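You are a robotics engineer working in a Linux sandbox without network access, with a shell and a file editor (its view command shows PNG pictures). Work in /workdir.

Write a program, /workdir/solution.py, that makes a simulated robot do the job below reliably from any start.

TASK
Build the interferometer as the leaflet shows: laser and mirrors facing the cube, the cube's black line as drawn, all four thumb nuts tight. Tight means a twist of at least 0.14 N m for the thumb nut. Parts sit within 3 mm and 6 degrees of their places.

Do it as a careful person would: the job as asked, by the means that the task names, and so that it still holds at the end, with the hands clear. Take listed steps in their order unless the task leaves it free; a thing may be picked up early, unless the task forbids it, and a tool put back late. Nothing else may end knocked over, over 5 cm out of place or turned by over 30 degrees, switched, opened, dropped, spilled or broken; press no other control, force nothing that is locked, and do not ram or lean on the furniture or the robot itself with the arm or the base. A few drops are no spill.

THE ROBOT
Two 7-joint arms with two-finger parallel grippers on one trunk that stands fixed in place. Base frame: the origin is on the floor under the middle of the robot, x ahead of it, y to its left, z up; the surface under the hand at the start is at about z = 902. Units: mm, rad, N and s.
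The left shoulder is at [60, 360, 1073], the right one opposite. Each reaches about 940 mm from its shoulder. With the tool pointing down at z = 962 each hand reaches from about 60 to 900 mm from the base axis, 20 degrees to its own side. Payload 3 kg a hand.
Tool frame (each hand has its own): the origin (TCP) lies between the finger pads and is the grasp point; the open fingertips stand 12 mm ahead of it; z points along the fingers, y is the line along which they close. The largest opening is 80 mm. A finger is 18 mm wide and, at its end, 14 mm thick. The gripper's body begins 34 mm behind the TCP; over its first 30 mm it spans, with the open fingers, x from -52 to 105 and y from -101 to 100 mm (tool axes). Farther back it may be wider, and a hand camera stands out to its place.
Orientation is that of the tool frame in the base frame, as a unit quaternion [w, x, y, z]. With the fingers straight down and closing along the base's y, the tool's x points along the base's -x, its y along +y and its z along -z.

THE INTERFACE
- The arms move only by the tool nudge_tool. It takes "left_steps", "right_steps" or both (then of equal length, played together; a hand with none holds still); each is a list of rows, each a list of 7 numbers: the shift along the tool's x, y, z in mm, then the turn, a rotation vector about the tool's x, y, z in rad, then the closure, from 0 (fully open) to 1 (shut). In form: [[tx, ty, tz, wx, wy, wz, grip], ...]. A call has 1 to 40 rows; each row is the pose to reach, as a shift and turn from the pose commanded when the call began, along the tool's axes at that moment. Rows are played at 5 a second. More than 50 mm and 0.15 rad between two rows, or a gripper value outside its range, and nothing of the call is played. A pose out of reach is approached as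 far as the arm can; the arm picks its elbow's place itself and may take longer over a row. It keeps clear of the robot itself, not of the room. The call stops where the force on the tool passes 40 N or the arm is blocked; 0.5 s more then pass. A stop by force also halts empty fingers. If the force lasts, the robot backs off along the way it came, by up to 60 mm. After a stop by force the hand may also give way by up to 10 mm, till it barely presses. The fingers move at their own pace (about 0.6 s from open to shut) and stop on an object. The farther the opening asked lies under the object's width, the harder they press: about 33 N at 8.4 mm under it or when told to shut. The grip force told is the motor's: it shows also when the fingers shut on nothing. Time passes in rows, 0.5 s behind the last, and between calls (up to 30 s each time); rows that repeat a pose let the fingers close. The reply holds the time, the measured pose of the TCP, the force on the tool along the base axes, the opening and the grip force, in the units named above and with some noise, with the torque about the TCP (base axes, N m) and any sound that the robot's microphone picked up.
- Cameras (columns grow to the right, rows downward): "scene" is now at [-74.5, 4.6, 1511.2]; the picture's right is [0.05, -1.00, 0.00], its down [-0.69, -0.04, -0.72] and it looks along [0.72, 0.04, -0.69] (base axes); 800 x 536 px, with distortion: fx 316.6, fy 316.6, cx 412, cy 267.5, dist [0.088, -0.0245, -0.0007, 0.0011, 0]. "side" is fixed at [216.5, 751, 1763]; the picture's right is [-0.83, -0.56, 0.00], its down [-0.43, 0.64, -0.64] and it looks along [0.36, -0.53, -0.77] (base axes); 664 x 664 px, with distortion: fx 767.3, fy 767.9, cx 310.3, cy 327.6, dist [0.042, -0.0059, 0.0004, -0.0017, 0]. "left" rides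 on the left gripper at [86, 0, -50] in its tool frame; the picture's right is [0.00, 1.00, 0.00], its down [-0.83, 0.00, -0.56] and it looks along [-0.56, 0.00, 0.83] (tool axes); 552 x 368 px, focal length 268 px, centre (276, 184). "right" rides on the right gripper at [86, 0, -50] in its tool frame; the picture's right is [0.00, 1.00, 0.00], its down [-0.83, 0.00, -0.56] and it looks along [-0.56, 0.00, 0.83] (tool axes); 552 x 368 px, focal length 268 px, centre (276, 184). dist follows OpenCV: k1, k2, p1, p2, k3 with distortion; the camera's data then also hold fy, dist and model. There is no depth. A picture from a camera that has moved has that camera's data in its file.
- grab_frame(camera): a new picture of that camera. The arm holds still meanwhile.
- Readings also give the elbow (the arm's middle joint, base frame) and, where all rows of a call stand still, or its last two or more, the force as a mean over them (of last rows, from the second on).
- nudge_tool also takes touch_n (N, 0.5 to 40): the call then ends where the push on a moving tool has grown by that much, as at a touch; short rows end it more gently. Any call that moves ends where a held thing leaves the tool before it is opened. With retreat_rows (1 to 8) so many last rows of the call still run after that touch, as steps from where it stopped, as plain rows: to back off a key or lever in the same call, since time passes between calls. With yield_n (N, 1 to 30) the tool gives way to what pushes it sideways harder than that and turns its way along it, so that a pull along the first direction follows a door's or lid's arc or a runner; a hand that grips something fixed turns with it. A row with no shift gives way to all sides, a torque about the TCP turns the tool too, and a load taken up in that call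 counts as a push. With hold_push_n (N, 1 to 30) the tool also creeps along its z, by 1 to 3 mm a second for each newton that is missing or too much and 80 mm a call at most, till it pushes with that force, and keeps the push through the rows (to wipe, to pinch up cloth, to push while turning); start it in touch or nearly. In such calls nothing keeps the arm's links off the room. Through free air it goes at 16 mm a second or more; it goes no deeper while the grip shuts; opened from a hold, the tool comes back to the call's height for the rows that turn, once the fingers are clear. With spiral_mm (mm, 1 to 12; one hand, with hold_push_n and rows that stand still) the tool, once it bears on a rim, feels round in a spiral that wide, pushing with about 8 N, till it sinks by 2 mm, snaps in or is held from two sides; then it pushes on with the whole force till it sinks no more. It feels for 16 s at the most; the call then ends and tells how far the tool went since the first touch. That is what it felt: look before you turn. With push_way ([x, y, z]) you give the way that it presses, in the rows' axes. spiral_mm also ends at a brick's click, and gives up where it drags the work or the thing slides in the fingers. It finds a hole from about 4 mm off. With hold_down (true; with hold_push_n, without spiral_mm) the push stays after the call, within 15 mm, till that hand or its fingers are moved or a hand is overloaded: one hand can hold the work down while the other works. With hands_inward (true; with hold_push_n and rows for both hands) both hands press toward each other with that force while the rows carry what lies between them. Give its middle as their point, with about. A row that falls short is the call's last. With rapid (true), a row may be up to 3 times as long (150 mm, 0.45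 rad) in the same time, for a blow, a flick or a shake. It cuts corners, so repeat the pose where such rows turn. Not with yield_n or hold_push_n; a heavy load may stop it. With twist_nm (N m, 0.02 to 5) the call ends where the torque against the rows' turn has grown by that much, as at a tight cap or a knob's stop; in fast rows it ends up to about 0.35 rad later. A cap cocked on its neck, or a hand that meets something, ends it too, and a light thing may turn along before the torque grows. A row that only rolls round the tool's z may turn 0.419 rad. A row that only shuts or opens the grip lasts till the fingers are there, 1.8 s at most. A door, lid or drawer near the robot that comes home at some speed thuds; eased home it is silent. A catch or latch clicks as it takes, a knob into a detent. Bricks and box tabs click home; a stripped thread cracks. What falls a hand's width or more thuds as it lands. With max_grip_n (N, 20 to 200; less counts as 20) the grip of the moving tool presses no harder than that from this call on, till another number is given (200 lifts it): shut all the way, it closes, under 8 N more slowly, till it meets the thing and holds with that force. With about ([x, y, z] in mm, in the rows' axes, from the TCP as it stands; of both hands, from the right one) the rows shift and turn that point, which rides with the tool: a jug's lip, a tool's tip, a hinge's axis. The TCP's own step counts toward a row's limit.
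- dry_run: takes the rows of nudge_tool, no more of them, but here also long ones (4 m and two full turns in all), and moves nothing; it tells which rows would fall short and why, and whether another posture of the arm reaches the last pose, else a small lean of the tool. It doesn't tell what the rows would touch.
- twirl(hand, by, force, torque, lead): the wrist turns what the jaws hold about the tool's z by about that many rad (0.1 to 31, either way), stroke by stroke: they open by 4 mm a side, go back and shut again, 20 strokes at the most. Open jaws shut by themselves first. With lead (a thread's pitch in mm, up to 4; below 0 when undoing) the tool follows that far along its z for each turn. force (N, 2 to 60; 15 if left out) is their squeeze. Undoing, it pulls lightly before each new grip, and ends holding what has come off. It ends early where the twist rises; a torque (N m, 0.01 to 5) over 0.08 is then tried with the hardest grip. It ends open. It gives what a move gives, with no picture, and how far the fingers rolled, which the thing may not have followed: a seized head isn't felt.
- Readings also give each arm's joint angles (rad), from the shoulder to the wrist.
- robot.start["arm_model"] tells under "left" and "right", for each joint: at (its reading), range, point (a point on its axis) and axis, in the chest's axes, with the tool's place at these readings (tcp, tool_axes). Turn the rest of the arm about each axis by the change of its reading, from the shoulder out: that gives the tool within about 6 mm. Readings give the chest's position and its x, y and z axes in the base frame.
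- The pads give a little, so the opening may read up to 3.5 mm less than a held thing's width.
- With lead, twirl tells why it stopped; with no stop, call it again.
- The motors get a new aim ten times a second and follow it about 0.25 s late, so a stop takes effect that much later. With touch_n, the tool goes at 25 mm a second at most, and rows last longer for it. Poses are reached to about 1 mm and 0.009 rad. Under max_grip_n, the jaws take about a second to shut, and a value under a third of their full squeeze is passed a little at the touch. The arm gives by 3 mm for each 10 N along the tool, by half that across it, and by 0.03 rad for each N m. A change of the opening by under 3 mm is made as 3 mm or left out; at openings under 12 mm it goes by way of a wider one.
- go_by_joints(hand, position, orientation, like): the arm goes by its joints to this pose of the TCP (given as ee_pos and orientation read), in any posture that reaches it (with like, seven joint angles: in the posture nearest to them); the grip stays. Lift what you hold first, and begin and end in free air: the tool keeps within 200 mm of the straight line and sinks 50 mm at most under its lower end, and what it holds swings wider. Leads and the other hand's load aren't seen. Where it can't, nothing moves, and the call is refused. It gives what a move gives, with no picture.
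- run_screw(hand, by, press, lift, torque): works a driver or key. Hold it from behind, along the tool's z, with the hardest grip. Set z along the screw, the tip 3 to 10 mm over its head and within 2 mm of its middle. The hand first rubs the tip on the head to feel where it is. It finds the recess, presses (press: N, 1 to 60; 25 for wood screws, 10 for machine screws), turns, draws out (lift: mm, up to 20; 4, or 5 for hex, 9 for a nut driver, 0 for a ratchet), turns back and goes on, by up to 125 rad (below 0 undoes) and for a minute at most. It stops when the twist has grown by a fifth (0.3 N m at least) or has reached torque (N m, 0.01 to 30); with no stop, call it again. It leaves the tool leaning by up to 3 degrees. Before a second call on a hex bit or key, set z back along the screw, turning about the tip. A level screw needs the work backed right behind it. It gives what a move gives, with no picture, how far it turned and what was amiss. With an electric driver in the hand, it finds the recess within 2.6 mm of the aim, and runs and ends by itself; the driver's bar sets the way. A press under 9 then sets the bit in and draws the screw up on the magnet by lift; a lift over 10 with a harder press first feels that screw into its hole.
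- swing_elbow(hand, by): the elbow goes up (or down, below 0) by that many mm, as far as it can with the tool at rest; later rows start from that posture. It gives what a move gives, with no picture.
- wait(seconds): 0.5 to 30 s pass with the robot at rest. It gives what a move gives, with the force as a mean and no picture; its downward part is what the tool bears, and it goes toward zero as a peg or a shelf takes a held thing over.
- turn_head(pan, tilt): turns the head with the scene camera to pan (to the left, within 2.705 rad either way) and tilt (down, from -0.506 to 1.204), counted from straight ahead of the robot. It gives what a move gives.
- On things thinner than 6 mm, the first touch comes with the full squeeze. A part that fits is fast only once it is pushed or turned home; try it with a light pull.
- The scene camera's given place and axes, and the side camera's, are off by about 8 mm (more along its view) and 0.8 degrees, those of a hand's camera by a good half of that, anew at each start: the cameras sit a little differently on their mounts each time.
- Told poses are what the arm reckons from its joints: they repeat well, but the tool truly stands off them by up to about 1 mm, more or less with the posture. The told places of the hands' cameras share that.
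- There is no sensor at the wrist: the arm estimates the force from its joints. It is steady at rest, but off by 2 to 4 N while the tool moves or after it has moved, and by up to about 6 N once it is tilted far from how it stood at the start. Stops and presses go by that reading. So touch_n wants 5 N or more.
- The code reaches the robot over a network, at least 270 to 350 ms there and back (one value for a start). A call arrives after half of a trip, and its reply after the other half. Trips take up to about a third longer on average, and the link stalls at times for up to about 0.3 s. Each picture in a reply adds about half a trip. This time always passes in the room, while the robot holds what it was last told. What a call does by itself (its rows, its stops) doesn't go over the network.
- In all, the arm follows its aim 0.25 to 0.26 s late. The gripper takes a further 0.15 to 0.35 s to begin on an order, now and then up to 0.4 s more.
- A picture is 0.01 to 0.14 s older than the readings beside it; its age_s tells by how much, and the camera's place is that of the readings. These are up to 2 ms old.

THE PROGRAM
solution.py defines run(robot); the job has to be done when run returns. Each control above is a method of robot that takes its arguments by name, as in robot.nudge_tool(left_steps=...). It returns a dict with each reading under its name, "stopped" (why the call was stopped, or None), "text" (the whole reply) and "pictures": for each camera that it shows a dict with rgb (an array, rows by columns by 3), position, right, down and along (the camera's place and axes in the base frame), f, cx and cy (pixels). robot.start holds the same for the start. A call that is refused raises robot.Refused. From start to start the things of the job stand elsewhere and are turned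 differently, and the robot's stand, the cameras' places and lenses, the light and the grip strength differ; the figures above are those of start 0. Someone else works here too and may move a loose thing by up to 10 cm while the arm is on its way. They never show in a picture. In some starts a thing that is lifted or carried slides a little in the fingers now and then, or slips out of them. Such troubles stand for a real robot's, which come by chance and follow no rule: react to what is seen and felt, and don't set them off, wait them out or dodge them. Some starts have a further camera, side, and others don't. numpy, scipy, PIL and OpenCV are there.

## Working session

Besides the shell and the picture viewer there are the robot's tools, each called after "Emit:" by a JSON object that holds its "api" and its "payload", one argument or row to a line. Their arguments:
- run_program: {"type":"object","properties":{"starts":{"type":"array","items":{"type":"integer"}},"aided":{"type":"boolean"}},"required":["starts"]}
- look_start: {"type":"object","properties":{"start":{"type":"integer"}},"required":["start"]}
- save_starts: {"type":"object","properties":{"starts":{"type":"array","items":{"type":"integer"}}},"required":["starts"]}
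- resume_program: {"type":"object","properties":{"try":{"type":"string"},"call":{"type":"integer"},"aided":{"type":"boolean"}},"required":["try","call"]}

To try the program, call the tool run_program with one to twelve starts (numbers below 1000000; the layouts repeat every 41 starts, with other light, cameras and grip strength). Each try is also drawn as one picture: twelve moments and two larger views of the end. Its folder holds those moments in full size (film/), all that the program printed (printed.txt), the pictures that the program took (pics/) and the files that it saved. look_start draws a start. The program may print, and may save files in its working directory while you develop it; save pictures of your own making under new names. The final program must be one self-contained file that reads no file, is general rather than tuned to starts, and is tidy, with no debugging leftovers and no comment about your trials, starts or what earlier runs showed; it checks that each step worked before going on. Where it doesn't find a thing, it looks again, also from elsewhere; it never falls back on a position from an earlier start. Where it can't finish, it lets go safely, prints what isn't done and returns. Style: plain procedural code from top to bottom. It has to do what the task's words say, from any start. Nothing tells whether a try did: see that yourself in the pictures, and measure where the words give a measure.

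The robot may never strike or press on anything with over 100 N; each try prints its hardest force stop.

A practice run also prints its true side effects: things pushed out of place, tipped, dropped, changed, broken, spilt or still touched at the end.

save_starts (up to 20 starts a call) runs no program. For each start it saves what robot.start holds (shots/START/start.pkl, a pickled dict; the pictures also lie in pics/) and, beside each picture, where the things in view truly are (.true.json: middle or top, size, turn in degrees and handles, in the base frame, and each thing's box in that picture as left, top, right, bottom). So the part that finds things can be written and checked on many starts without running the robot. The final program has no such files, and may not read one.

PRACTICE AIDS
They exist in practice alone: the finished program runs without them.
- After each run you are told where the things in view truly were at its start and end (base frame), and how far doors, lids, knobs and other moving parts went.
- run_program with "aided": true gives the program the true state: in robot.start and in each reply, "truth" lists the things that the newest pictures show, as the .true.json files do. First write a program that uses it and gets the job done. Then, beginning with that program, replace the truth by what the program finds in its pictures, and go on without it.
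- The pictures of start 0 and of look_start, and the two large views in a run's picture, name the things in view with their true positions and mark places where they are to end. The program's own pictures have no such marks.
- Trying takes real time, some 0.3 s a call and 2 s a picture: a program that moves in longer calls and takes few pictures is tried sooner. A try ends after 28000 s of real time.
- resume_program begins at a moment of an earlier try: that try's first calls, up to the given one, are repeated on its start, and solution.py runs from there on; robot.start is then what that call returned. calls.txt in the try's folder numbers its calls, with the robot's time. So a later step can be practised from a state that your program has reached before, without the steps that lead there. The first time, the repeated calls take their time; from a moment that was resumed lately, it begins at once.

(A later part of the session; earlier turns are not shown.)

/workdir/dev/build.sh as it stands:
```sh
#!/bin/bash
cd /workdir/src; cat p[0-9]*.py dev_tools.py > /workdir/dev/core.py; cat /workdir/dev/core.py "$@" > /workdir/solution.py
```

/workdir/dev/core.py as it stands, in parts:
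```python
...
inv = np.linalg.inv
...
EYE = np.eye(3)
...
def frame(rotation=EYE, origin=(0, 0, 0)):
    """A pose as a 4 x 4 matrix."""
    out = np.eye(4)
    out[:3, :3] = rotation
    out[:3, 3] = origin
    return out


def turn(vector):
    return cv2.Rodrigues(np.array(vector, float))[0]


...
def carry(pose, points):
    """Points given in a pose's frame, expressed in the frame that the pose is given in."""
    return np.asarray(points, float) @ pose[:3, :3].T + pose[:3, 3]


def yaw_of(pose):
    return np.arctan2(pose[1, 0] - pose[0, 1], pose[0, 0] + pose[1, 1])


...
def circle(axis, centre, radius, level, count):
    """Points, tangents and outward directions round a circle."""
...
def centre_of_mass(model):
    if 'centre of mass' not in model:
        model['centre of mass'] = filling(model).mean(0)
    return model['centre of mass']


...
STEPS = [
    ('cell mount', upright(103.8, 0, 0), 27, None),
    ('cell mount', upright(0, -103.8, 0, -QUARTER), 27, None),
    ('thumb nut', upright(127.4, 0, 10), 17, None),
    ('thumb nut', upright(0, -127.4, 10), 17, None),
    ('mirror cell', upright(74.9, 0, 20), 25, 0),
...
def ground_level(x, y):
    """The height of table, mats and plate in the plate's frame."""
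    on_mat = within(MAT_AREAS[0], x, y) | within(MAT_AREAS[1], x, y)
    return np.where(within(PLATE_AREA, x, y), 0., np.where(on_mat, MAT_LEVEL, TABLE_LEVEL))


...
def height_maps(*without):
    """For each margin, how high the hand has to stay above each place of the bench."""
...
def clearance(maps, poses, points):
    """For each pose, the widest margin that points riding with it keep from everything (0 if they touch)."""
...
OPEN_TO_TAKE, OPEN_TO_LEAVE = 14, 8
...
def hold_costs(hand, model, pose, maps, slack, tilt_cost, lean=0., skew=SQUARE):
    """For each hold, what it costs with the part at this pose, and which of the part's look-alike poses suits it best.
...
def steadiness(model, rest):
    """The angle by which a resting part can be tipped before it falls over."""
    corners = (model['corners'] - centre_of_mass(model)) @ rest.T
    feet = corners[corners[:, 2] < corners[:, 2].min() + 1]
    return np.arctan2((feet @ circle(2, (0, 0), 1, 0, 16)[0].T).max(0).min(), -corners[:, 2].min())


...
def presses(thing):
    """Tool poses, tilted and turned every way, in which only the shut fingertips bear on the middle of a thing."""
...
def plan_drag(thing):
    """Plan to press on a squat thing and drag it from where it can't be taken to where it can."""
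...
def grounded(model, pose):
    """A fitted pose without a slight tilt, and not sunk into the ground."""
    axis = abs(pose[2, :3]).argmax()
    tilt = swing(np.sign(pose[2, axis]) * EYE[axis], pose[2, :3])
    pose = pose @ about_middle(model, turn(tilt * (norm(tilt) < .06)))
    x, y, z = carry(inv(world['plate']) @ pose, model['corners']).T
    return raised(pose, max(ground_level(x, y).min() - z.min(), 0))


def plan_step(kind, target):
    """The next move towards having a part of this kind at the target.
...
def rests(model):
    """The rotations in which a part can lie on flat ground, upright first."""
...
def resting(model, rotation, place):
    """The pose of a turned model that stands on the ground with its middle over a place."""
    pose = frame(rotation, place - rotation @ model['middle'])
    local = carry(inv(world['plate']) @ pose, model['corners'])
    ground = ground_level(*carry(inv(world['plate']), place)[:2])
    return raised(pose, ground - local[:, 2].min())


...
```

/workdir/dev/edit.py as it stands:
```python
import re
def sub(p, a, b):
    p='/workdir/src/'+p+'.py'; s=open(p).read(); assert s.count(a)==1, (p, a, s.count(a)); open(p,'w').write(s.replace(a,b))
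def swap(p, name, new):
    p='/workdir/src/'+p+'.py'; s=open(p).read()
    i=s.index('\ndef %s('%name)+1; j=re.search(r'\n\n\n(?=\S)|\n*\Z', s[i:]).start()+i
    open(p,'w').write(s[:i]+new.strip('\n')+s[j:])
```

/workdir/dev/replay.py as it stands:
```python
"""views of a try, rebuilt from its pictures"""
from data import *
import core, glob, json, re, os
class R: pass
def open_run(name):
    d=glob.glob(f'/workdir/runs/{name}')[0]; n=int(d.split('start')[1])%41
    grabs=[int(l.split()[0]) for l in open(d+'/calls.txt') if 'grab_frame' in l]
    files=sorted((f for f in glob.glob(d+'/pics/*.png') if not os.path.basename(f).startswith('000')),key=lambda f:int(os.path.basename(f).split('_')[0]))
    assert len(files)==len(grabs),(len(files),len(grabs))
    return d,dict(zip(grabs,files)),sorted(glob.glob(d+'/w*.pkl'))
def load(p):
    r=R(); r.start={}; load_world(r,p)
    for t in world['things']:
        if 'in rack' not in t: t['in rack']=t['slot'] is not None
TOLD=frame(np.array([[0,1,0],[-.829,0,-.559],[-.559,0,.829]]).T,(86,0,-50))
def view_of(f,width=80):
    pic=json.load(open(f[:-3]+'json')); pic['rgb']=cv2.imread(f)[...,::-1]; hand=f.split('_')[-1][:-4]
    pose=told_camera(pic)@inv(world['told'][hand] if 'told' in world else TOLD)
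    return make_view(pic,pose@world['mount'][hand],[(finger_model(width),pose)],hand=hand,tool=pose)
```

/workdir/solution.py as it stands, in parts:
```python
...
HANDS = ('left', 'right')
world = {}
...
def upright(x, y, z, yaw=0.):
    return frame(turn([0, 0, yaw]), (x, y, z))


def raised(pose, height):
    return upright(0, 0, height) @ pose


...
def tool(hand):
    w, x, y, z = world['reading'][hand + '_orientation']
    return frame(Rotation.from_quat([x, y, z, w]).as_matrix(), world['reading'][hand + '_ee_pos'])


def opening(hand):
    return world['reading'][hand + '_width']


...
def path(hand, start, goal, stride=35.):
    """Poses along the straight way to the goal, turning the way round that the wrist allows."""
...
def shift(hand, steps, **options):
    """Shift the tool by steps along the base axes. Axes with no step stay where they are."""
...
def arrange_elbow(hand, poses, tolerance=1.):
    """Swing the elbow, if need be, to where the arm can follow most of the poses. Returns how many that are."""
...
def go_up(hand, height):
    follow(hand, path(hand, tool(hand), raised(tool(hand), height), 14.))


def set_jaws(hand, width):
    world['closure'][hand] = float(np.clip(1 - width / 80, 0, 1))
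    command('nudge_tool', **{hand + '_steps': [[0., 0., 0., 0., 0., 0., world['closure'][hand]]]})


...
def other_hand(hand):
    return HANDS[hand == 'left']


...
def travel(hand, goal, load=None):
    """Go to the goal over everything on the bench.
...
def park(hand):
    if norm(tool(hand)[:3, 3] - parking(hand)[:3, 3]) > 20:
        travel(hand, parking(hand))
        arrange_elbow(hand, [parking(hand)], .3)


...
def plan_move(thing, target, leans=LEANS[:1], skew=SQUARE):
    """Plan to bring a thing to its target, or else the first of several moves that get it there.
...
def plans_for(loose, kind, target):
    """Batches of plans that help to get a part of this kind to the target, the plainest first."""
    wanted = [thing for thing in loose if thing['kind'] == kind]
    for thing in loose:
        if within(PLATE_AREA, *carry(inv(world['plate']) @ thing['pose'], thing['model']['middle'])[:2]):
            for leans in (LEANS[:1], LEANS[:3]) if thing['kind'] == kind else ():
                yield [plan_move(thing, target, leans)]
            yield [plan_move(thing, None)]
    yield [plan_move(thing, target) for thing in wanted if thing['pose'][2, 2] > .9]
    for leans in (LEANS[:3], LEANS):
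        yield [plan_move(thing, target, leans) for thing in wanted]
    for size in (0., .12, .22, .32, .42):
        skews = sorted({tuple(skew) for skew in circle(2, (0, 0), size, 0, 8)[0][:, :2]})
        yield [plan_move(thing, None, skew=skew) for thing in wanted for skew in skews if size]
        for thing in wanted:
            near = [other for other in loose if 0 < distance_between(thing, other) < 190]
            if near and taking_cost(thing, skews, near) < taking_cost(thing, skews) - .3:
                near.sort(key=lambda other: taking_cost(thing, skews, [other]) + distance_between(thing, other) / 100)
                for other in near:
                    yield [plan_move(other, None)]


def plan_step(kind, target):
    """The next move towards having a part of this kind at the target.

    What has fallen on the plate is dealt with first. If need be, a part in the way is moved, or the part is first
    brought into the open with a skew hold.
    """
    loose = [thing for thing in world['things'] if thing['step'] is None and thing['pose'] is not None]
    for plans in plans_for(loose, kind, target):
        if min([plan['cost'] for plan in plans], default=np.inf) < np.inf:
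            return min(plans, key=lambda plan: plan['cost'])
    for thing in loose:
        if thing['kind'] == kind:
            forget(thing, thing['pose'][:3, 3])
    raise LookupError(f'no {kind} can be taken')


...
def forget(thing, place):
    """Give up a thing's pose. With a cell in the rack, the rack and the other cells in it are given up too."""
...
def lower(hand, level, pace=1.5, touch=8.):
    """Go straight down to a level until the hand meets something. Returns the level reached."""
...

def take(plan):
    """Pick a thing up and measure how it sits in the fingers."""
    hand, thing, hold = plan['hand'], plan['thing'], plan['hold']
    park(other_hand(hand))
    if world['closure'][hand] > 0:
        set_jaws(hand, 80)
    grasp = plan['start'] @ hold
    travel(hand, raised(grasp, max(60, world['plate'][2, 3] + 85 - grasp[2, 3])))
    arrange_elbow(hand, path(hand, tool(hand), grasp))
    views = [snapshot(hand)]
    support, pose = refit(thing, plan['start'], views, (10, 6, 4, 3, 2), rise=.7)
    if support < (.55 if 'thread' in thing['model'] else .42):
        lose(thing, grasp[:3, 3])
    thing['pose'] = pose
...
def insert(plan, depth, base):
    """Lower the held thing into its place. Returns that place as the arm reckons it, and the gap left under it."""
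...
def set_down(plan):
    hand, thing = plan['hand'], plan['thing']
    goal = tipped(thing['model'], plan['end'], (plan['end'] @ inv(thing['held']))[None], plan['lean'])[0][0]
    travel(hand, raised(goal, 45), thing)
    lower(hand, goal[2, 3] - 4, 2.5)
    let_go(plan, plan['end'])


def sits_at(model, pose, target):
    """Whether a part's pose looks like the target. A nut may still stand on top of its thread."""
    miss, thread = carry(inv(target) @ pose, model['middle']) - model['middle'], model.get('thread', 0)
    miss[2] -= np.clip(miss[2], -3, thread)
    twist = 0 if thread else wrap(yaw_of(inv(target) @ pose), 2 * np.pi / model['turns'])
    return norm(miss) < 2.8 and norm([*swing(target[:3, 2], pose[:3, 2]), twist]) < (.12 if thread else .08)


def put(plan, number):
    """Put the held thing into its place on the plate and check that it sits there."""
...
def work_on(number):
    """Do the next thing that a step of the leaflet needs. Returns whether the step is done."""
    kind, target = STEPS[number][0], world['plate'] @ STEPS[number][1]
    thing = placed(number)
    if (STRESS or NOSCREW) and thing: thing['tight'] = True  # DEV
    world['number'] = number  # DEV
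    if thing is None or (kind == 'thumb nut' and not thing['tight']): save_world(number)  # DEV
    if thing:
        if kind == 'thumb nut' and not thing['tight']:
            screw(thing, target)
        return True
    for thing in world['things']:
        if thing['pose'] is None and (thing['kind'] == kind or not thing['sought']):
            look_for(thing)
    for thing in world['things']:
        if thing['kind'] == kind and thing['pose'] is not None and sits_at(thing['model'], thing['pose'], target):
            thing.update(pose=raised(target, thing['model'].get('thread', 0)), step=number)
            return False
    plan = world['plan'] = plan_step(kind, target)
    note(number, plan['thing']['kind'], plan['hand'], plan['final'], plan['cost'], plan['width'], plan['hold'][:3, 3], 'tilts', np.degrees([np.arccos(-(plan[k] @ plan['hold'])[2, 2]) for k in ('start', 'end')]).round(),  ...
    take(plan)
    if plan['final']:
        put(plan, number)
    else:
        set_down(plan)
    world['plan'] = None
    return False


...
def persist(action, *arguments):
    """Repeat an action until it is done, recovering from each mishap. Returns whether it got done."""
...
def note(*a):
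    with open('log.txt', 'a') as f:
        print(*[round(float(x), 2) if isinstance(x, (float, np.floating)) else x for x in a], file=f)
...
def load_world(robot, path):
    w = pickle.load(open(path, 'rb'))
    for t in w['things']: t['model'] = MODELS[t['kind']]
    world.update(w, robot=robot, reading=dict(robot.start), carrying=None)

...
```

```bash
cd /workdir; cat > /tmp/w/ed4.py <<'E'
import sys; sys.path.insert(0,'/workdir/dev')
from edit import *
sub('p6','''                for other in near:
                    yield [plan_move(other, None)]
''','''                for other in near:
                    yield [plan_move(other, None)]
        yield [plan_drag(thing) for thing in wanted if size == .22]
''')
sub('p6','''If need be, a part in the way is moved, or the part is first
    brought into the open with a skew hold.''','''If need be, a part in the way is moved, or the part is first
    brought into the open with a skew hold or by dragging it.''')
sub('p8','''def sits_at(model, pose, target):''','''def drag(plan):
    """Press the shut fingers on a thing and drag it along. It has to be found anew afterwards."""
    hand, start = plan['hand'], plan['start'] @ plan['hold']
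    park(other_hand(hand))
    set_jaws(hand, 0)
    travel(hand, raised(start, 50))
    arrange_elbow(hand, path(hand, tool(hand), upright(*plan['drag']) @ start))
    forget(plan['thing'], plan['start'][:3, 3] + plan['drag'])
    if lower(hand, start[2, 3] - 12, 2.5) > start[2, 3] - 10:
        note('  pressed', tool(hand)[2, 3] - start[2, 3], world['reading'][hand + '_ft_force'])  # DEV
        shift(hand, np.linspace(0, plan['drag'], 31), hold_push_n=12., push_way=(-tool(hand)[2, :3]).tolist())
        note('  dragged', (tool(hand) - start)[:3, 3], world['last']['text'][:600])  # DEV
    go_up(hand, 60)


def sits_at(model, pose, target):''')
sub('p8','''    note(number, plan['thing']['kind'], plan['hand'], plan['final'],''','''    if 'drag' in plan: note(number, 'DRAG', plan['drag'], plan['cost'])  # DEV
    if 'drag' not in plan: note(number, plan['thing']['kind'], plan['hand'], plan['final'],''')
sub('p8','''    take(plan)
    if plan['final']:
        put(plan, number)
    else:
        set_down(plan)
''','''    if 'drag' in plan:
        drag(plan)
    elif plan['final']:
        take(plan)
        put(plan, number)
    else:
        take(plan)
        set_down(plan)
''')
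E
python3 /tmp/w/ed4.py; cat > /tmp/w/tail_b.py <<'E'

def run(robot):
    load_world(robot, '/workdir/runs/047_start31/w0470_8.pkl')
    world['closure'] = {h: 1 - round(opening(h)) / 80 for h in HANDS}
    for number in (8,):
        print(number, persist(work_on, number))
E
dev/build.sh /tmp/w/tail_b.py; tail -8 solution.py
```

```text
    pickle.dump(d, open(f"h{world.get('calls', 0):04d}_{tag}.pkl", 'wb'))
WIDE, NOSCREW = (), False

def run(robot):
    load_world(robot, '/workdir/runs/047_start31/w0470_8.pkl')
    world['closure'] = {h: 1 - round(opening(h)) / 80 for h in HANDS}
    for number in (8,):
        print(number, persist(work_on, number))
```

Emit:
{"api": "resume_program", "payload": {
  "try": "047_start31",
  "call": 470
}}

```text
start 31: the program ran to its end; ended at 1471 s after 57 calls; force stops 0; side effects: none; picture: runs/048_start31/film.png
truly, at the start (base frame, mm): cell mount middle [297.0, 1.0, 922.0], turned 80.0 degrees; cell mount middle [838.0, -206.0, 922.0], turned -46.0 degrees; mirror cell middle [697.0, -263.0, 933.0], turned -87.0 degrees; mirror cell middle [699.0, -318.0, 933.0], turned -87.0 degrees; lens cell middle [694.0, -208.0, 933.0], turned -87.0 degrees; lens holder middle [308.0, 282.0, 922.0], turned -141.0 degrees; prism table middle [466.0, 316.0, 918.0], turned -114.0 degrees; splitter cube middle [359.0, 130.0, 913.0], turned 96.0 degrees; viewing screen middle [457.0, 527.0, 936.0], turned -144.0 degrees; laser riser middle [913.0, 393.0, 915.0], turned -92.0 degrees; laser head middle [358.0, 437.0, 914.0], turned 64.0 degrees; clamp bridge middle [583.0, 521.0, 920.0], turned -147.0 degrees; thumb nut middle [412.0, 20.0, 910.0], turned -153.0 degrees; thumb nut middle [574.0,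 -335.0, 912.0], turned -60.0 degrees; thumb nut middle [368.0, -331.0, 910.0], turned 135.0 degrees; thumb nut middle [551.0, -258.0, 912.0], turned 125.0 degrees
truly, at the end (base frame, mm): cell mount middle [688.0, 63.0, 934.0], turned 0.0 degrees; cell mount middle [585.0, -41.0, 934.0], turned -90.0 degrees; mirror cell middle [585.0, -13.0, 959.0], turned -89.0 degrees; mirror cell middle [660.0, 62.0, 959.0], turned 1.0 degrees; lens cell middle [694.0, -208.0, 933.0], turned -87.0 degrees; lens holder middle [308.0, 282.0, 922.0], turned -141.0 degrees; prism table middle [585.0, 63.0, 928.0], turned -90.0 degrees; splitter cube middle [584.0, 63.0, 952.0], turned 90.0 degrees; viewing screen middle [457.0, 527.0, 936.0], turned -144.0 degrees; laser riser middle [585.0, 210.0, 927.0], turned 90.0 degrees; laser head middle [358.0, 437.0, 914.0], turned 64.0 degrees; clamp bridge middle [583.0, 521.0, 920.0], turned -147.0 degrees; thumb nut middle [712.0, 63.0, 932.0], turned -105.0 degrees; thumb nut middle [574.0, -335.0, 912.0], turned -60.0 degrees; thumb nut middle [368.0, -331.0, 910.0], turned 135.0 degrees; thumb nut middle [585.0, -64.0, 932.0], turned 124.0 degrees
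8 True
```

```bash
cd /workdir; cut -c1-700 runs/048_start31/log.txt
```

```text
8 DRAG [-9.75 49.04  0.  ] 1.23
   lower stopped in row 25 (left hand): the force on the tool changed by as much as was asked; the commanded pose now lies on the row's line, as far along as the tool got 10.1 [0.6, 0.9, 2.2]
  pressed -1.9 [0.6, 0.9, 2.2]
  dragged [-8.02 46.97 -2.4 ] time: 1351.7
left_ee_pos: [913.6, 445.4, 943.1]
left_orientation: [0.347, 0.469, 0.812, -0.022]
left_ft_force: [2.0, -4.1, 11.6]
left_wrist_torque: [0.0, 0.1, 0.05]
left_width: 0.0
left_grasp_force: 20.3
left_joint angles: [-0.424, 1.007, 0.45, 1.124, 0.255, 0.578, -1.497]
left_elbow: [354.0, 454.1, 1178.9]
right_ee_pos: [509.5, -389.3, 1234.6]
right_orientation: [-0.001, 0.032, 0.999, -0.002]
right_ft_force: [-0.8, 2.4, -1.0]
right_wrist_torque: [-0.38, -0.07, 0.02]
right_width: 79.7
right_grasp_force: 0.1
right_joint angles: [-0.36, -0.351, 0.244, 2.009, 0.08, 1.475, -0.073]
right_elbow: [36
  found laser riser 0.99 [319.9 376.8 -13.3  -0.4  -0.2  88. ]
8 laser riser left False 1.53 72.0 [ 0.    1.15 17.32] tilts [22. 22.]  
  fit 63 0.95 416.0 [-0.1 -0.1 -1.3 -0.3 -0.1 -0.1]
  fit 64 0.9 524.0 [ 0.1 -0.1  0.4  0.1 -0.1  0. ]
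  held 71.9 0.92 108.0 [-0.1 -0.1 -0.  -0.3  0.6  0.2]
   lower stopped in row 20 (left hand): the force on the tool changed by as much as was asked; the commanded pose now lies on the row's line, as far along as the tool got 3.42 [0.9, 2.5, -2.4]
  fit 66 0.94 410.0 [-0.2 -0.2 -0.8 -0.2 -0.1 -0.6]
  fit 66 0.42 407.0 [-0.3 -0.1 -1.   1.4  0.3 -1. ]
  fit 66 0.3 385.0 [ 0.3  0.2 -0.2  2.7 -1.5  1.4]
  fit 66 0.25 387.0 [-0.4 -0.2 -0.2 -0.8  0.4 -0.9]
  fit 66 0.3 383.0 [-0.4 -0.1  0.1  0.7  0.8 -1. ]
  fit 66 0.36 379.0 [-0.7 -0.4 -0.3  0.4  1.3 -2.3]
8 laser riser left True 0.8 59.0 [34.  0. 16.] tilts [0. 0.]  
  fit 67 0.94 336.0 [-0.1  0.2 -0.3  0.1  0.6 -0. ]
  fit 68 0.89 684.0 [ 0.3  0.3 -0.2 -0.  -0.5 -0.1]
  held 58.8 0.85 340.0 [-0.1 -0.1 -0.1 -0.  -0.1 -0.2]
  held 58.8 0.86 340.0 [ 0.  -0.  -0.   0.  -0.1  0.1]
  held 58.8 0.87 340.0 [-0. -0. -0.  0. -0.  0.]
  target 70 0.98 242.0 [-0.11  0.68 -0.12] [-0.  0.  0.  0.  0.  0.]
   lower stopped in row 17 (left hand): the force on the tool changed by as much as was asked; the commanded pose now lies on the row's line, as far along as the tool got 3.16 [1.0, 0.5, -1.9]
  gap 0.16 [1.0, 0.5, -1.9]
  fit 71 0.9 320.0 [ 0.   0.8 -0.5  0.2  0.2 -0.2]
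  fit 71 0.57 365.0 [-0.  -0.8 -2.3 -2.2 -0.8 -0.4]
  fit 71 0.38 371.0 [ 0.7  0.2 -2.5  1.8 -0.5 -0.1]
  fit 71 0.32 374.0 [ 0.2  0.4 -0.5  0.3 -0.4  0.9]
  fit 71 0.32 371.0 [ 1.1  0.9 -0.6  1.6 -3.4  0.2]
  fit 71 0.28 378.0 [ 1.   0.9 -1.   2.3 -2.7 -0.6]
```

View /workdir/runs/048_start31/film.png

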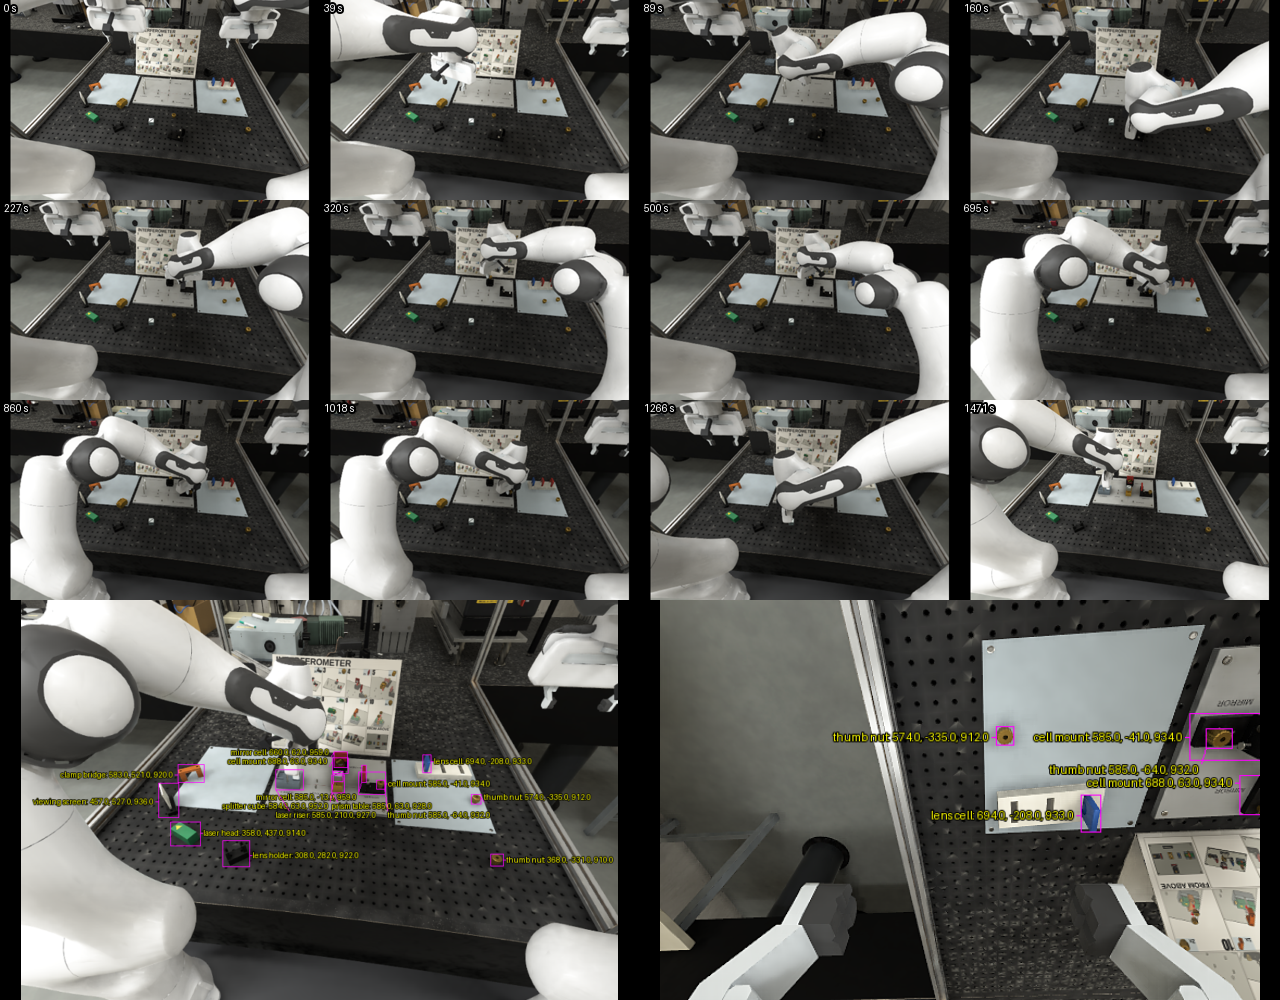

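```bash
cd /workdir; cat src/p[0-9]*.py src/dev_tools.py > dev/core.py; cat runs/046_start33/printed.txt; ls runs/047_start33/w*; cat > /tmp/w/c5.py <<'E'
import sys; sys.path.insert(0,'/workdir/dev')
from replay import *
import time
rng=np.random.default_rng(int(sys.argv[3]))
step=int(sys.argv[2])
path=sorted(glob.glob(f'/workdir/runs/{sys.argv[1]}/w*_{step}.pkl'))[0]
for trial in range(int(sys.argv[4])):
    load(path)
    kind=STEPS[step][0]; target=world['plate']@STEPS[step][1]
    t=[t for t in world['things'] if t['kind']==kind and t['step'] is None][0]
    m=t['model']; t['pose']=None; t['in rack']=False
    for o in world['things']:
        if o is not t and o['kind']==kind and o['step'] is None: o['pose']=None
    maps=height_maps(t)
    R=[r for r in rests(m) if steadiness(m,r)>.5]
    while True:
        place=carry(world['plate'],[rng.uniform(-100,150),rng.uniform(-150,200),0])
        pose=resting(m,turn([0,0,rng.uniform(0,7)])@R[rng.integers(len(R))],place)
        if clearance(maps,raised(pose,2.5),m['edges'][:,:3])[0]>0: break
    t['pose']=raised(pose,-1.5)
    t0=time.time()
    try:
        p=plan_step(kind,target); out=(round(p['cost'],2),p['thing']['kind'],'drag' if 'drag' in p else (p['final'],p['lean'],p['skew']))
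    except LookupError as e: out='NONE'
    print(carry(inv(world['plate'])@pose,m['middle']).round(),pose[2,:3].round(),round(np.degrees(yaw_of(pose))),out,round(time.time()-t0),flush=True)
E
(timeout 500 python3 /tmp/w/c5.py 047_start33 5 1 14 > /tmp/w/c5a.txt 2>&1 &  timeout 500 python3 /tmp/w/c5.py 047_start38 14 2 14 > /tmp/w/c5b.txt 2>&1; wait); cat /tmp/w/c5a.txt; echo; cat /tmp/w/c5b.txt
```

```text
Trouble: the thumb nut is not where it should be.
Trouble: the mirror cell slipped out of the fingers.
Trouble: no mirror cell can be taken.
Trouble: no mirror cell can be taken.
Trouble: no mirror cell can be taken.
Trouble: no mirror cell can be taken.
Not done: step 6, the mirror cell, is not in its place; step 7, the prism table, is not in its place; step 8, the splitter cube, is not in its place; step 9, the laser riser, is not in its place; step 10, the laser head, is not in its place; step 11, the clamp bridge, is not in its place; step 12, the thumb nut, is not in its place; step 13, the thumb nut, is not in its place; step 14, the lens holder, is not in its place; step 15, the lens cell, is not in its place; step 16, the viewing screen, is not in its place.
runs/047_start33/w0048_0.pkl
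runs/047_start33/w0058_0.pkl
runs/047_start33/w0079_0.pkl
runs/047_start33/w0115_1.pkl
runs/047_start33/w0142_2.pkl
runs/047_start33/w0165_2.pkl
runs/047_start33/w0253_3.pkl
runs/047_start33/w0288_3.pkl
runs/047_start33/w0367_4.pkl
runs/047_start33/w0396_5.pkl
runs/047_start33/w0418_6.pkl
runs/047_start33/w0443_7.pkl
runs/047_start33/w0476_8.pkl
runs/047_start33/w0501_9.pkl
runs/047_start33/w0523_10.pkl
runs/047_start33/w0537_10.pkl
runs/047_start33/w0569_11.pkl
runs/047_start33/w0583_11.pkl
runs/047_start33/w0615_11.pkl
runs/047_start33/w0698_12.pkl
runs/047_start33/w0735_12.pkl
runs/047_start33/w0800_13.pkl
runs/047_start33/w0827_14.pkl
runs/047_start33/w0851_15.pkl
[ 28. 183.   5.] [1. 0. 0.] 58 (np.float64(1.1), 'mirror cell', (False, 0.0, np.float64(0.12))) 38
[-22.  -2.   5.] [1. 0. 0.] -28 (np.float64(2.27), 'mirror cell', (False, 0.0, np.float64(0.0))) 4
[ 35. -35.   5.] [1. 0. 0.] -44 (np.float64(3.05), 'mirror cell', (True, 0.0, np.float64(0.0))) 4
[-24.   9.   5.] [-1.  0.  0.] 54 (np.float64(3.07), 'mirror cell', (False, 0.0, np.float64(0.0))) 27
[-60. 189.   5.] [-1.  0.  0.] -153 (np.float64(1.14), 'mirror cell', (False, 0.0, np.float64(0.12))) 40
[ 56. 122.   5.] [-1.  0.  0.] -114 (np.float64(4.11), 'mirror cell', (False, 0.0, np.float64(0.0))) 23
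[ 129. -136.    5.] [1. 0. 0.] -148 (np.float64(0.97), 'mirror cell', (False, 0.0, np.float64(0.12))) 19
[-84.  74.   5.] [-1.  0.  0.] -18 (np.float64(4.11), 'mirror cell', (False, 0.0, np.float64(0.0))) 27
[105.  89.   5.] [1. 0. 0.] -44 (np.float64(0.97), 'mirror cell', (False, 0.0, np.float64(0.12))) 36
[101. -83.   5.] [-1.  0.  0.] 33 (np.float64(3.23), 'mirror cell', (False, 0.0, np.float64(0.0))) 26
[114. 151.   5.] [-1.  0.  0.] -8 (np.float64(3.08), 'mirror cell', (False, 0.0, np.float64(0.0))) 22
[ 80. 142.   5.] [-1.  0.  0.] 113 (np.float64(3.02), 'mirror cell', (False, 0.0, np.float64(0.0))) 23
[ 60. 132.   5.] [-1.  0.  0.] 26 (np.float64(2.3), 'mirror cell', (False, 0.0, np.float64(0.0))) 4
[-62.  19.   5.] [1. 0. 0.] -1 (np.float64(2.42), 'mirror cell', (False, 0.0, np.float64(0.0))) 4

[ -53. -131.    5.] [-1.  0.  0.] 110 NONE 43
[ 58. 189.   5.] [-1.  0.  0.] -86 (np.float64(3.66), 'lens cell', (False, 0.0, np.float64(0.0))) 25
[  73. -112.    5.] [-1.  0.  0.] 42 (np.float64(3.15), 'lens cell', (False, 0.0, np.float64(0.0))) 29
[112.  76.   5.] [-1.  0.  0.] 163 (np.float64(3.47), 'lens cell', (False, 0.0, np.float64(0.0))) 28
[ -75. -136.    5.] [-1.  0.  0.] -78 (np.float64(3.39), 'lens cell', (False, 0.0, np.float64(0.0))) 27
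[-57. -87.   5.] [-1.  0.  0.] -118 (np.float64(2.61), 'lens cell', (False, 0.0, np.float64(0.0))) 3
[ -72. -143.    5.] [-1.  0.  0.] -26 (np.float64(0.92), 'lens cell', (False, 0.0, np.float64(0.12))) 40
[ 107. -111.    5.] [-1.  0.  0.] 23 (np.float64(3.36), 'lens cell', (False, 0.0, np.float64(0.0))) 29
[ 53. -50.   5.] [-1.  0.  0.] 5 (np.float64(3.42), 'lens cell', (False, 0.0, np.float64(0.0))) 27
[ 140. -129.    5.] [-1.  0.  0.] 84 NONE 9
[126. 153.   5.] [-1.  0.  0.] -42 NONE 12
[-87. 192.   5.] [-1.  0.  0.] -113 (np.float64(2.07), 'lens cell', (False, 0.0, np.float64(0.22))) 11
[ 142. -135.    5.] [-1.  0.  0.] -6 (np.float64(3.37), 'lens cell', (False, 0.0, np.float64(0.0))) 25
[-99. 167.   5.] [-1.  0.  0.] -91 NONE 12
```

```bash
cd /workdir; cat > /tmp/w/c6.py <<'E'
import sys; sys.path.insert(0,'/workdir/dev')
from replay import *
import time
rng=np.random.default_rng(2)
step=14
path=sorted(glob.glob(f'/workdir/runs/047_start38/w*_{step}.pkl'))[0]
for trial in range(14):
    load(path)
    kind=STEPS[step][0]; target=world['plate']@STEPS[step][1]
    t=[t for t in world['things'] if t['kind']==kind and t['step'] is None][0]
    m=t['model']; t['pose']=None; t['in rack']=False
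    maps=height_maps(t)
    R=[r for r in rests(m) if steadiness(m,r)>.5]
    while True:
        place=carry(world['plate'],[rng.uniform(-100,150),rng.uniform(-150,200),0])
        pose=resting(m,turn([0,0,rng.uniform(0,7)])@R[rng.integers(len(R))],place)
        if clearance(maps,raised(pose,2.5),m['edges'][:,:3])[0]>0: break
    if trial not in (0,9,10,13): continue
    t['pose']=pose=grounded(m,raised(pose,-1.5))
    print(carry(inv(world['plate'])@pose,m['middle']).round(1),(inv(world['plate'])@pose)[:3,:3].round(2).tolist(),steadiness(m,pose[:3,:3]))
    print('  take',[hold_costs(h,m,pose,maps,OPEN_TO_TAKE,.5)[0].min() for h in HANDS],len(presses(t)), plan_drag(t)['cost'])
    for way in circle(2, (0, 0), 1, 0, 16)[0][::2]:
      for length in (50,100):
        slides = np.array([frame(EYE, gone * way) for gone in np.linspace(0, length, 7)])
        free=clearance(maps, raised(slides[1:] @ pose, 3), m['edges'][:, :3]).all()
        if free: print('    ',way.round(2),length,[hold_costs(h, m, slides[-2] @ pose, maps, OPEN_TO_TAKE, .5)[0].min() for h in HANDS])
E
python3 /tmp/w/c6.py
```

```text
[ -53.  -130.7    3. ] [[-0.0, -0.94, -0.35], [0.0, -0.35, 0.94], [-1.0, 0.0, 0.0]] 1.385377989285192
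  take [np.float64(inf), np.float64(inf)] 180 inf
[ 140.5 -129.2    3.1] [[-0.0, -0.99, 0.11], [0.0, 0.11, 0.99], [-1.0, 0.0, 0.0]] 1.371849938263654
  take [np.float64(inf), np.float64(inf)] 81 inf
[125.8 153.4   3. ] [[-0.0, 0.67, 0.75], [0.0, 0.75, -0.67], [-1.0, 0.0, -0.0]] 1.3817576653644608
  take [np.float64(inf), np.float64(inf)] 32 inf
[-99.2 167.4   3.1] [[-0.0, 1.0, -0.02], [0.0, -0.02, -1.0], [-1.0, -0.0, -0.0]] 1.3892732657544393
  take [np.float64(inf), np.float64(inf)] 181 inf
```

```bash
cd /workdir; cat > /tmp/w/ed5.py <<'E'
import sys; sys.path.insert(0,'/workdir/dev')
from edit import *
sub('p6','''    x, y, z = carry(inv(world['plate']) @ pose, model['corners']).T
    return raised(pose, max(ground_level(x, y).min() - z.min(), 0))''','''    local = inv(world['plate']) @ pose
    sunk = ground_level(*carry(local, centre_of_mass(model))[:2]) - carry(local, model['corners'])[:, 2].min()
    return raised(pose, sunk if 0 < sunk < 4 else 0)''')
E
python3 /tmp/w/ed5.py; cat src/p[0-9]*.py src/dev_tools.py > dev/core.py; python3 /tmp/w/c6.py;  (timeout 400 python3 /tmp/w/c5.py 047_start33 14 3 14 > /tmp/w/c5a.txt 2>&1 &  timeout 400 python3 /tmp/w/c5.py 047_start38 14 2 14 > /tmp/w/c5b.txt 2>&1; wait); cat /tmp/w/c5a.txt; echo; cat /tmp/w/c5b.txt
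```

```text
[ -53.  -130.7    4.5] [[-0.0, -0.94, -0.35], [0.0, -0.35, 0.94], [-1.0, 0.0, 0.0]] 1.385377989285192
  take [np.float64(inf), np.float64(inf)] 196 0.631380113130332
     [-0.2   0.98  0.  ] 50 [np.float64(inf), np.float64(inf)]
     [-0.83  0.56  0.  ] 50 [np.float64(0.47628670379101934), np.float64(0.4946963343595076)]
     [-0.83  0.56  0.  ] 100 [np.float64(0.08078807584277244), np.float64(0.08725401920744158)]
     [-0.98 -0.2   0.  ] 50 [np.float64(0.08264086840576862), np.float64(0.09344254568762905)]
     [-0.98 -0.2   0.  ] 100 [np.float64(0.08334959320825727), np.float64(0.08990876752388126)]
     [-0.56 -0.83  0.  ] 50 [np.float64(0.08245631416449217), np.float64(0.09379719706325125)]
     [-0.56 -0.83  0.  ] 100 [np.float64(0.08376502265289967), np.float64(0.09368658202856886)]
     [ 0.2  -0.98  0.  ] 50 [np.float64(0.0819784778146), np.float64(0.09552404406861395)]
     [ 0.2  -0.98  0.  ] 100 [np.float64(0.08223562595366753), np.float64(0.09559713548145933)]
[ 140.5 -129.2    4.6] [[-0.0, -0.99, 0.11], [0.0, 0.11, 0.99], [-1.0, 0.0, 0.0]] 1.371849938263654
  take [np.float64(inf), np.float64(inf)] 87 0.7169717582064078
     [0.56 0.83 0.  ] 50 [np.float64(inf), np.float64(inf)]
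     [-0.2   0.98  0.  ] 50 [np.float64(inf), np.float64(inf)]
     [-0.83  0.56  0.  ] 50 [np.float64(inf), np.float64(0.13505770132481737)]
     [-0.83  0.56  0.  ] 100 [np.float64(inf), np.float64(0.4804677507086541)]
     [-0.98 -0.2   0.  ] 50 [np.float64(inf), np.float64(0.0826520818557488)]
     [-0.98 -0.2   0.  ] 100 [np.float64(0.5472427702523709), np.float64(0.13602112855690945)]
     [-0.56 -0.83  0.  ] 50 [np.float64(inf), np.float64(0.28132622660599704)]
     [ 0.2  -0.98  0.  ] 50 [np.float64(inf), np.float64(0.3504340729226376)]
     [ 0.2  -0.98  0.  ] 100 [np.float64(inf), np.float64(0.08580131632277523)]
[125.8 153.4   4.5] [[-0.0, 0.67, 0.75], [0.0, 0.75, -0.67], [-1.0, 0.0, -0.0]] 1.3817576653644608
  take [np.float64(0.20106674489142934), np.float64(inf)] 38 0.9928481588777502
     [-0.2   0.98  0.  ] 50 [np.float64(0.27502979457073645), np.float64(inf)]
     [-0.83  0.56  0.  ] 50 [np.float64(0.201246654359317), np.float64(inf)]
     [-0.83  0.56  0.  ] 100 [np.float64(inf), np.float64(inf)]
     [-0.98 -0.2   0.  ] 50 [np.float64(0.2774750104479824), np.float64(inf)]
     [-0.56 -0.83  0.  ] 50 [np.float64(0.344415430007127), np.float64(inf)]
     [-0.56 -0.83  0.  ] 100 [np.float64(inf), np.float64(inf)]
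     [ 0.2  -0.98  0.  ] 50 [np.float64(0.21093095263939418), np.float64(inf)]
     [ 0.2  -0.98  0.  ] 100 [np.float64(inf), np.float64(inf)]
[-99.2 167.4   4.6] [[-0.0, 1.0, -0.02], [0.0, -0.02, -1.0], [-1.0, -0.0, -0.0]] 1.3892732657544393
  take [np.float64(0.4976700017299548), np.float64(inf)] 195 0.7915663592740775
     [0.56 0.83 0.  ] 50 [np.float64(0.1413695004537643), np.float64(0.7995397361474045)]
     [0.56 0.83 0.  ] 100 [np.float64(0.21640378601986526), np.float64(0.4665451491447517)]
     [-0.2   0.98  0.  ] 50 [np.float64(0.08768055678696518), np.float64(inf)]
     [-0.2   0.98  0.  ] 100 [np.float64(0.0875976050417519), np.float64(inf)]
     [-0.83  0.56  0.  ] 50 [np.float64(0.0861301418254191), np.float64(0.7340624329221169)]
     [-0.83  0.56  0.  ] 100 [np.float64(0.08428681808731416), np.float64(0.1395420533623871)]
     [-0.98 -0.2   0.  ] 50 [np.float64(0.20943938411794905), np.float64(0.33682120883782385)]
     [-0.98 -0.2   0.  ] 100 [np.float64(0.0800988277686879), np.float64(0.07543551156433442)]
     [-0.56 -0.83  0.  ] 50 [np.float64(0.4039225437017555), np.float64(0.40024166593056293)]
     [-0.56 -0.83  0.  ] 100 [np.float64(0.07839762025059134), np.float64(0.07248842429283298)]
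     [ 0.2  -0.98  0.  ] 50 [np.float64(0.9298827921981834), np.float64(inf)]
     [ 0.2  -0.98  0.  ] 100 [np.float64(0.341527915178411), np.float64(0.3341807242416646)]
     [ 0.83 -0.56  0.  ] 50 [np.float64(inf), np.float64(inf)]
[-79. -67.   5.] [-1.  0.  0.] -39 (np.float64(3.76), 'lens cell', (False, 0.0, np.float64(0.0))) 28
[ 74. -48.   5.] [-1.  0.  0.] 1 (np.float64(2.37), 'lens cell', 'drag') 24
[123.  55.   5.] [-1.  0.  0.] -171 (np.float64(3.92), 'lens cell', (False, 0.0, np.float64(0.0))) 26
[  93. -139.    5.] [-1.  0.  0.] -76 (np.float64(2.96), 'lens cell', (False, 0.0, np.float64(0.0))) 27
[133. -77.   5.] [-1.  0.  0.] -107 (np.float64(1.46), 'lens cell', 'drag') 6
[ 71. 137.   5.] [-1.  0.  0.] 172 (np.float64(3.22), 'lens cell', (False, 0.0, np.float64(0.0))) 28
[ 90. 157.   5.] [-1.  0.  0.] 41 (np.float64(2.3), 'lens cell', (False, 0.0, np.float64(0.0))) 4
[-63.  94.   5.] [-1.  0.  0.] 117 (np.float64(1.24), 'lens cell', 'drag') 7
[-55. 111.   5.] [-1.  0.  0.] -58 (np.float64(1.27), 'lens cell', 'drag') 7
[113. -91.   5.] [-1.  0.  0.] 27 (np.float64(3.92), 'lens cell', (False, 0.0, np.float64(0.0))) 31
[ 97. 126.   5.] [-1.  0.  0.] 22 (np.float64(2.85), 'lens cell', (False, 0.0, np.float64(0.0))) 28
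[141.  98.   5.] [-1.  0.  0.] 86 (np.float64(2.19), 'lens cell', 'drag') 7
[67. 84.  5.] [-1.  0.  0.] -150 (np.float64(3.63), 'lens cell', (False, 0.0, np.float64(0.0))) 27
[137. 145.   5.] [-1.  0.  0.] -62 (np.float64(1.91), 'lens cell', (False, 0.0, np.float64(0.22))) 8

[ -53. -131.    5.] [-1.  0.  0.] 110 (np.float64(0.63), 'lens cell', 'drag') 27
[ 58. 189.   5.] [-1.  0.  0.] -86 (np.float64(3.66), 'lens cell', (False, 0.0, np.float64(0.0))) 27
[  73. -112.    5.] [-1.  0.  0.] 42 (np.float64(3.15), 'lens cell', (False, 0.0, np.float64(0.0))) 28
[112.  76.   5.] [-1.  0.  0.] 163 (np.float64(3.47), 'lens cell', (False, 0.0, np.float64(0.0))) 30
[ -75. -136.    5.] [-1.  0.  0.] -78 (np.float64(2.21), 'lens cell', (False, 0.0, np.float64(0.0))) 5
[-57. -87.   5.] [-1.  0.  0.] -118 (np.float64(2.61), 'lens cell', (False, 0.0, np.float64(0.0))) 4
[ -72. -143.    5.] [-1.  0.  0.] -26 (np.float64(3.09), 'lens cell', (False, 0.0, np.float64(0.0))) 32
[ 107. -111.    5.] [-1.  0.  0.] 23 (np.float64(3.36), 'lens cell', (False, 0.0, np.float64(0.0))) 31
[ 53. -50.   5.] [-1.  0.  0.] 5 (np.float64(3.42), 'lens cell', (False, 0.0, np.float64(0.0))) 32
[ 140. -129.    5.] [-1.  0.  0.] 84 (np.float64(0.72), 'lens cell', 'drag') 6
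[126. 153.   5.] [-1.  0.  0.] -42 (np.float64(3.05), 'lens cell', (False, 0.0, np.float64(0.0))) 26
[-87. 192.   5.] [-1.  0.  0.] -113 (np.float64(0.34), 'viewing screen', (False, 0.0, np.float64(0.0))) 10
[ 142. -135.    5.] [-1.  0.  0.] -6 (np.float64(2.83), 'lens cell', (False, 0.0, np.float64(0.0))) 28
[-99. 167.   5.] [-1.  0.  0.] -91 (np.float64(3.91), 'lens cell', (False, 0.0, np.float64(0.0))) 29
```

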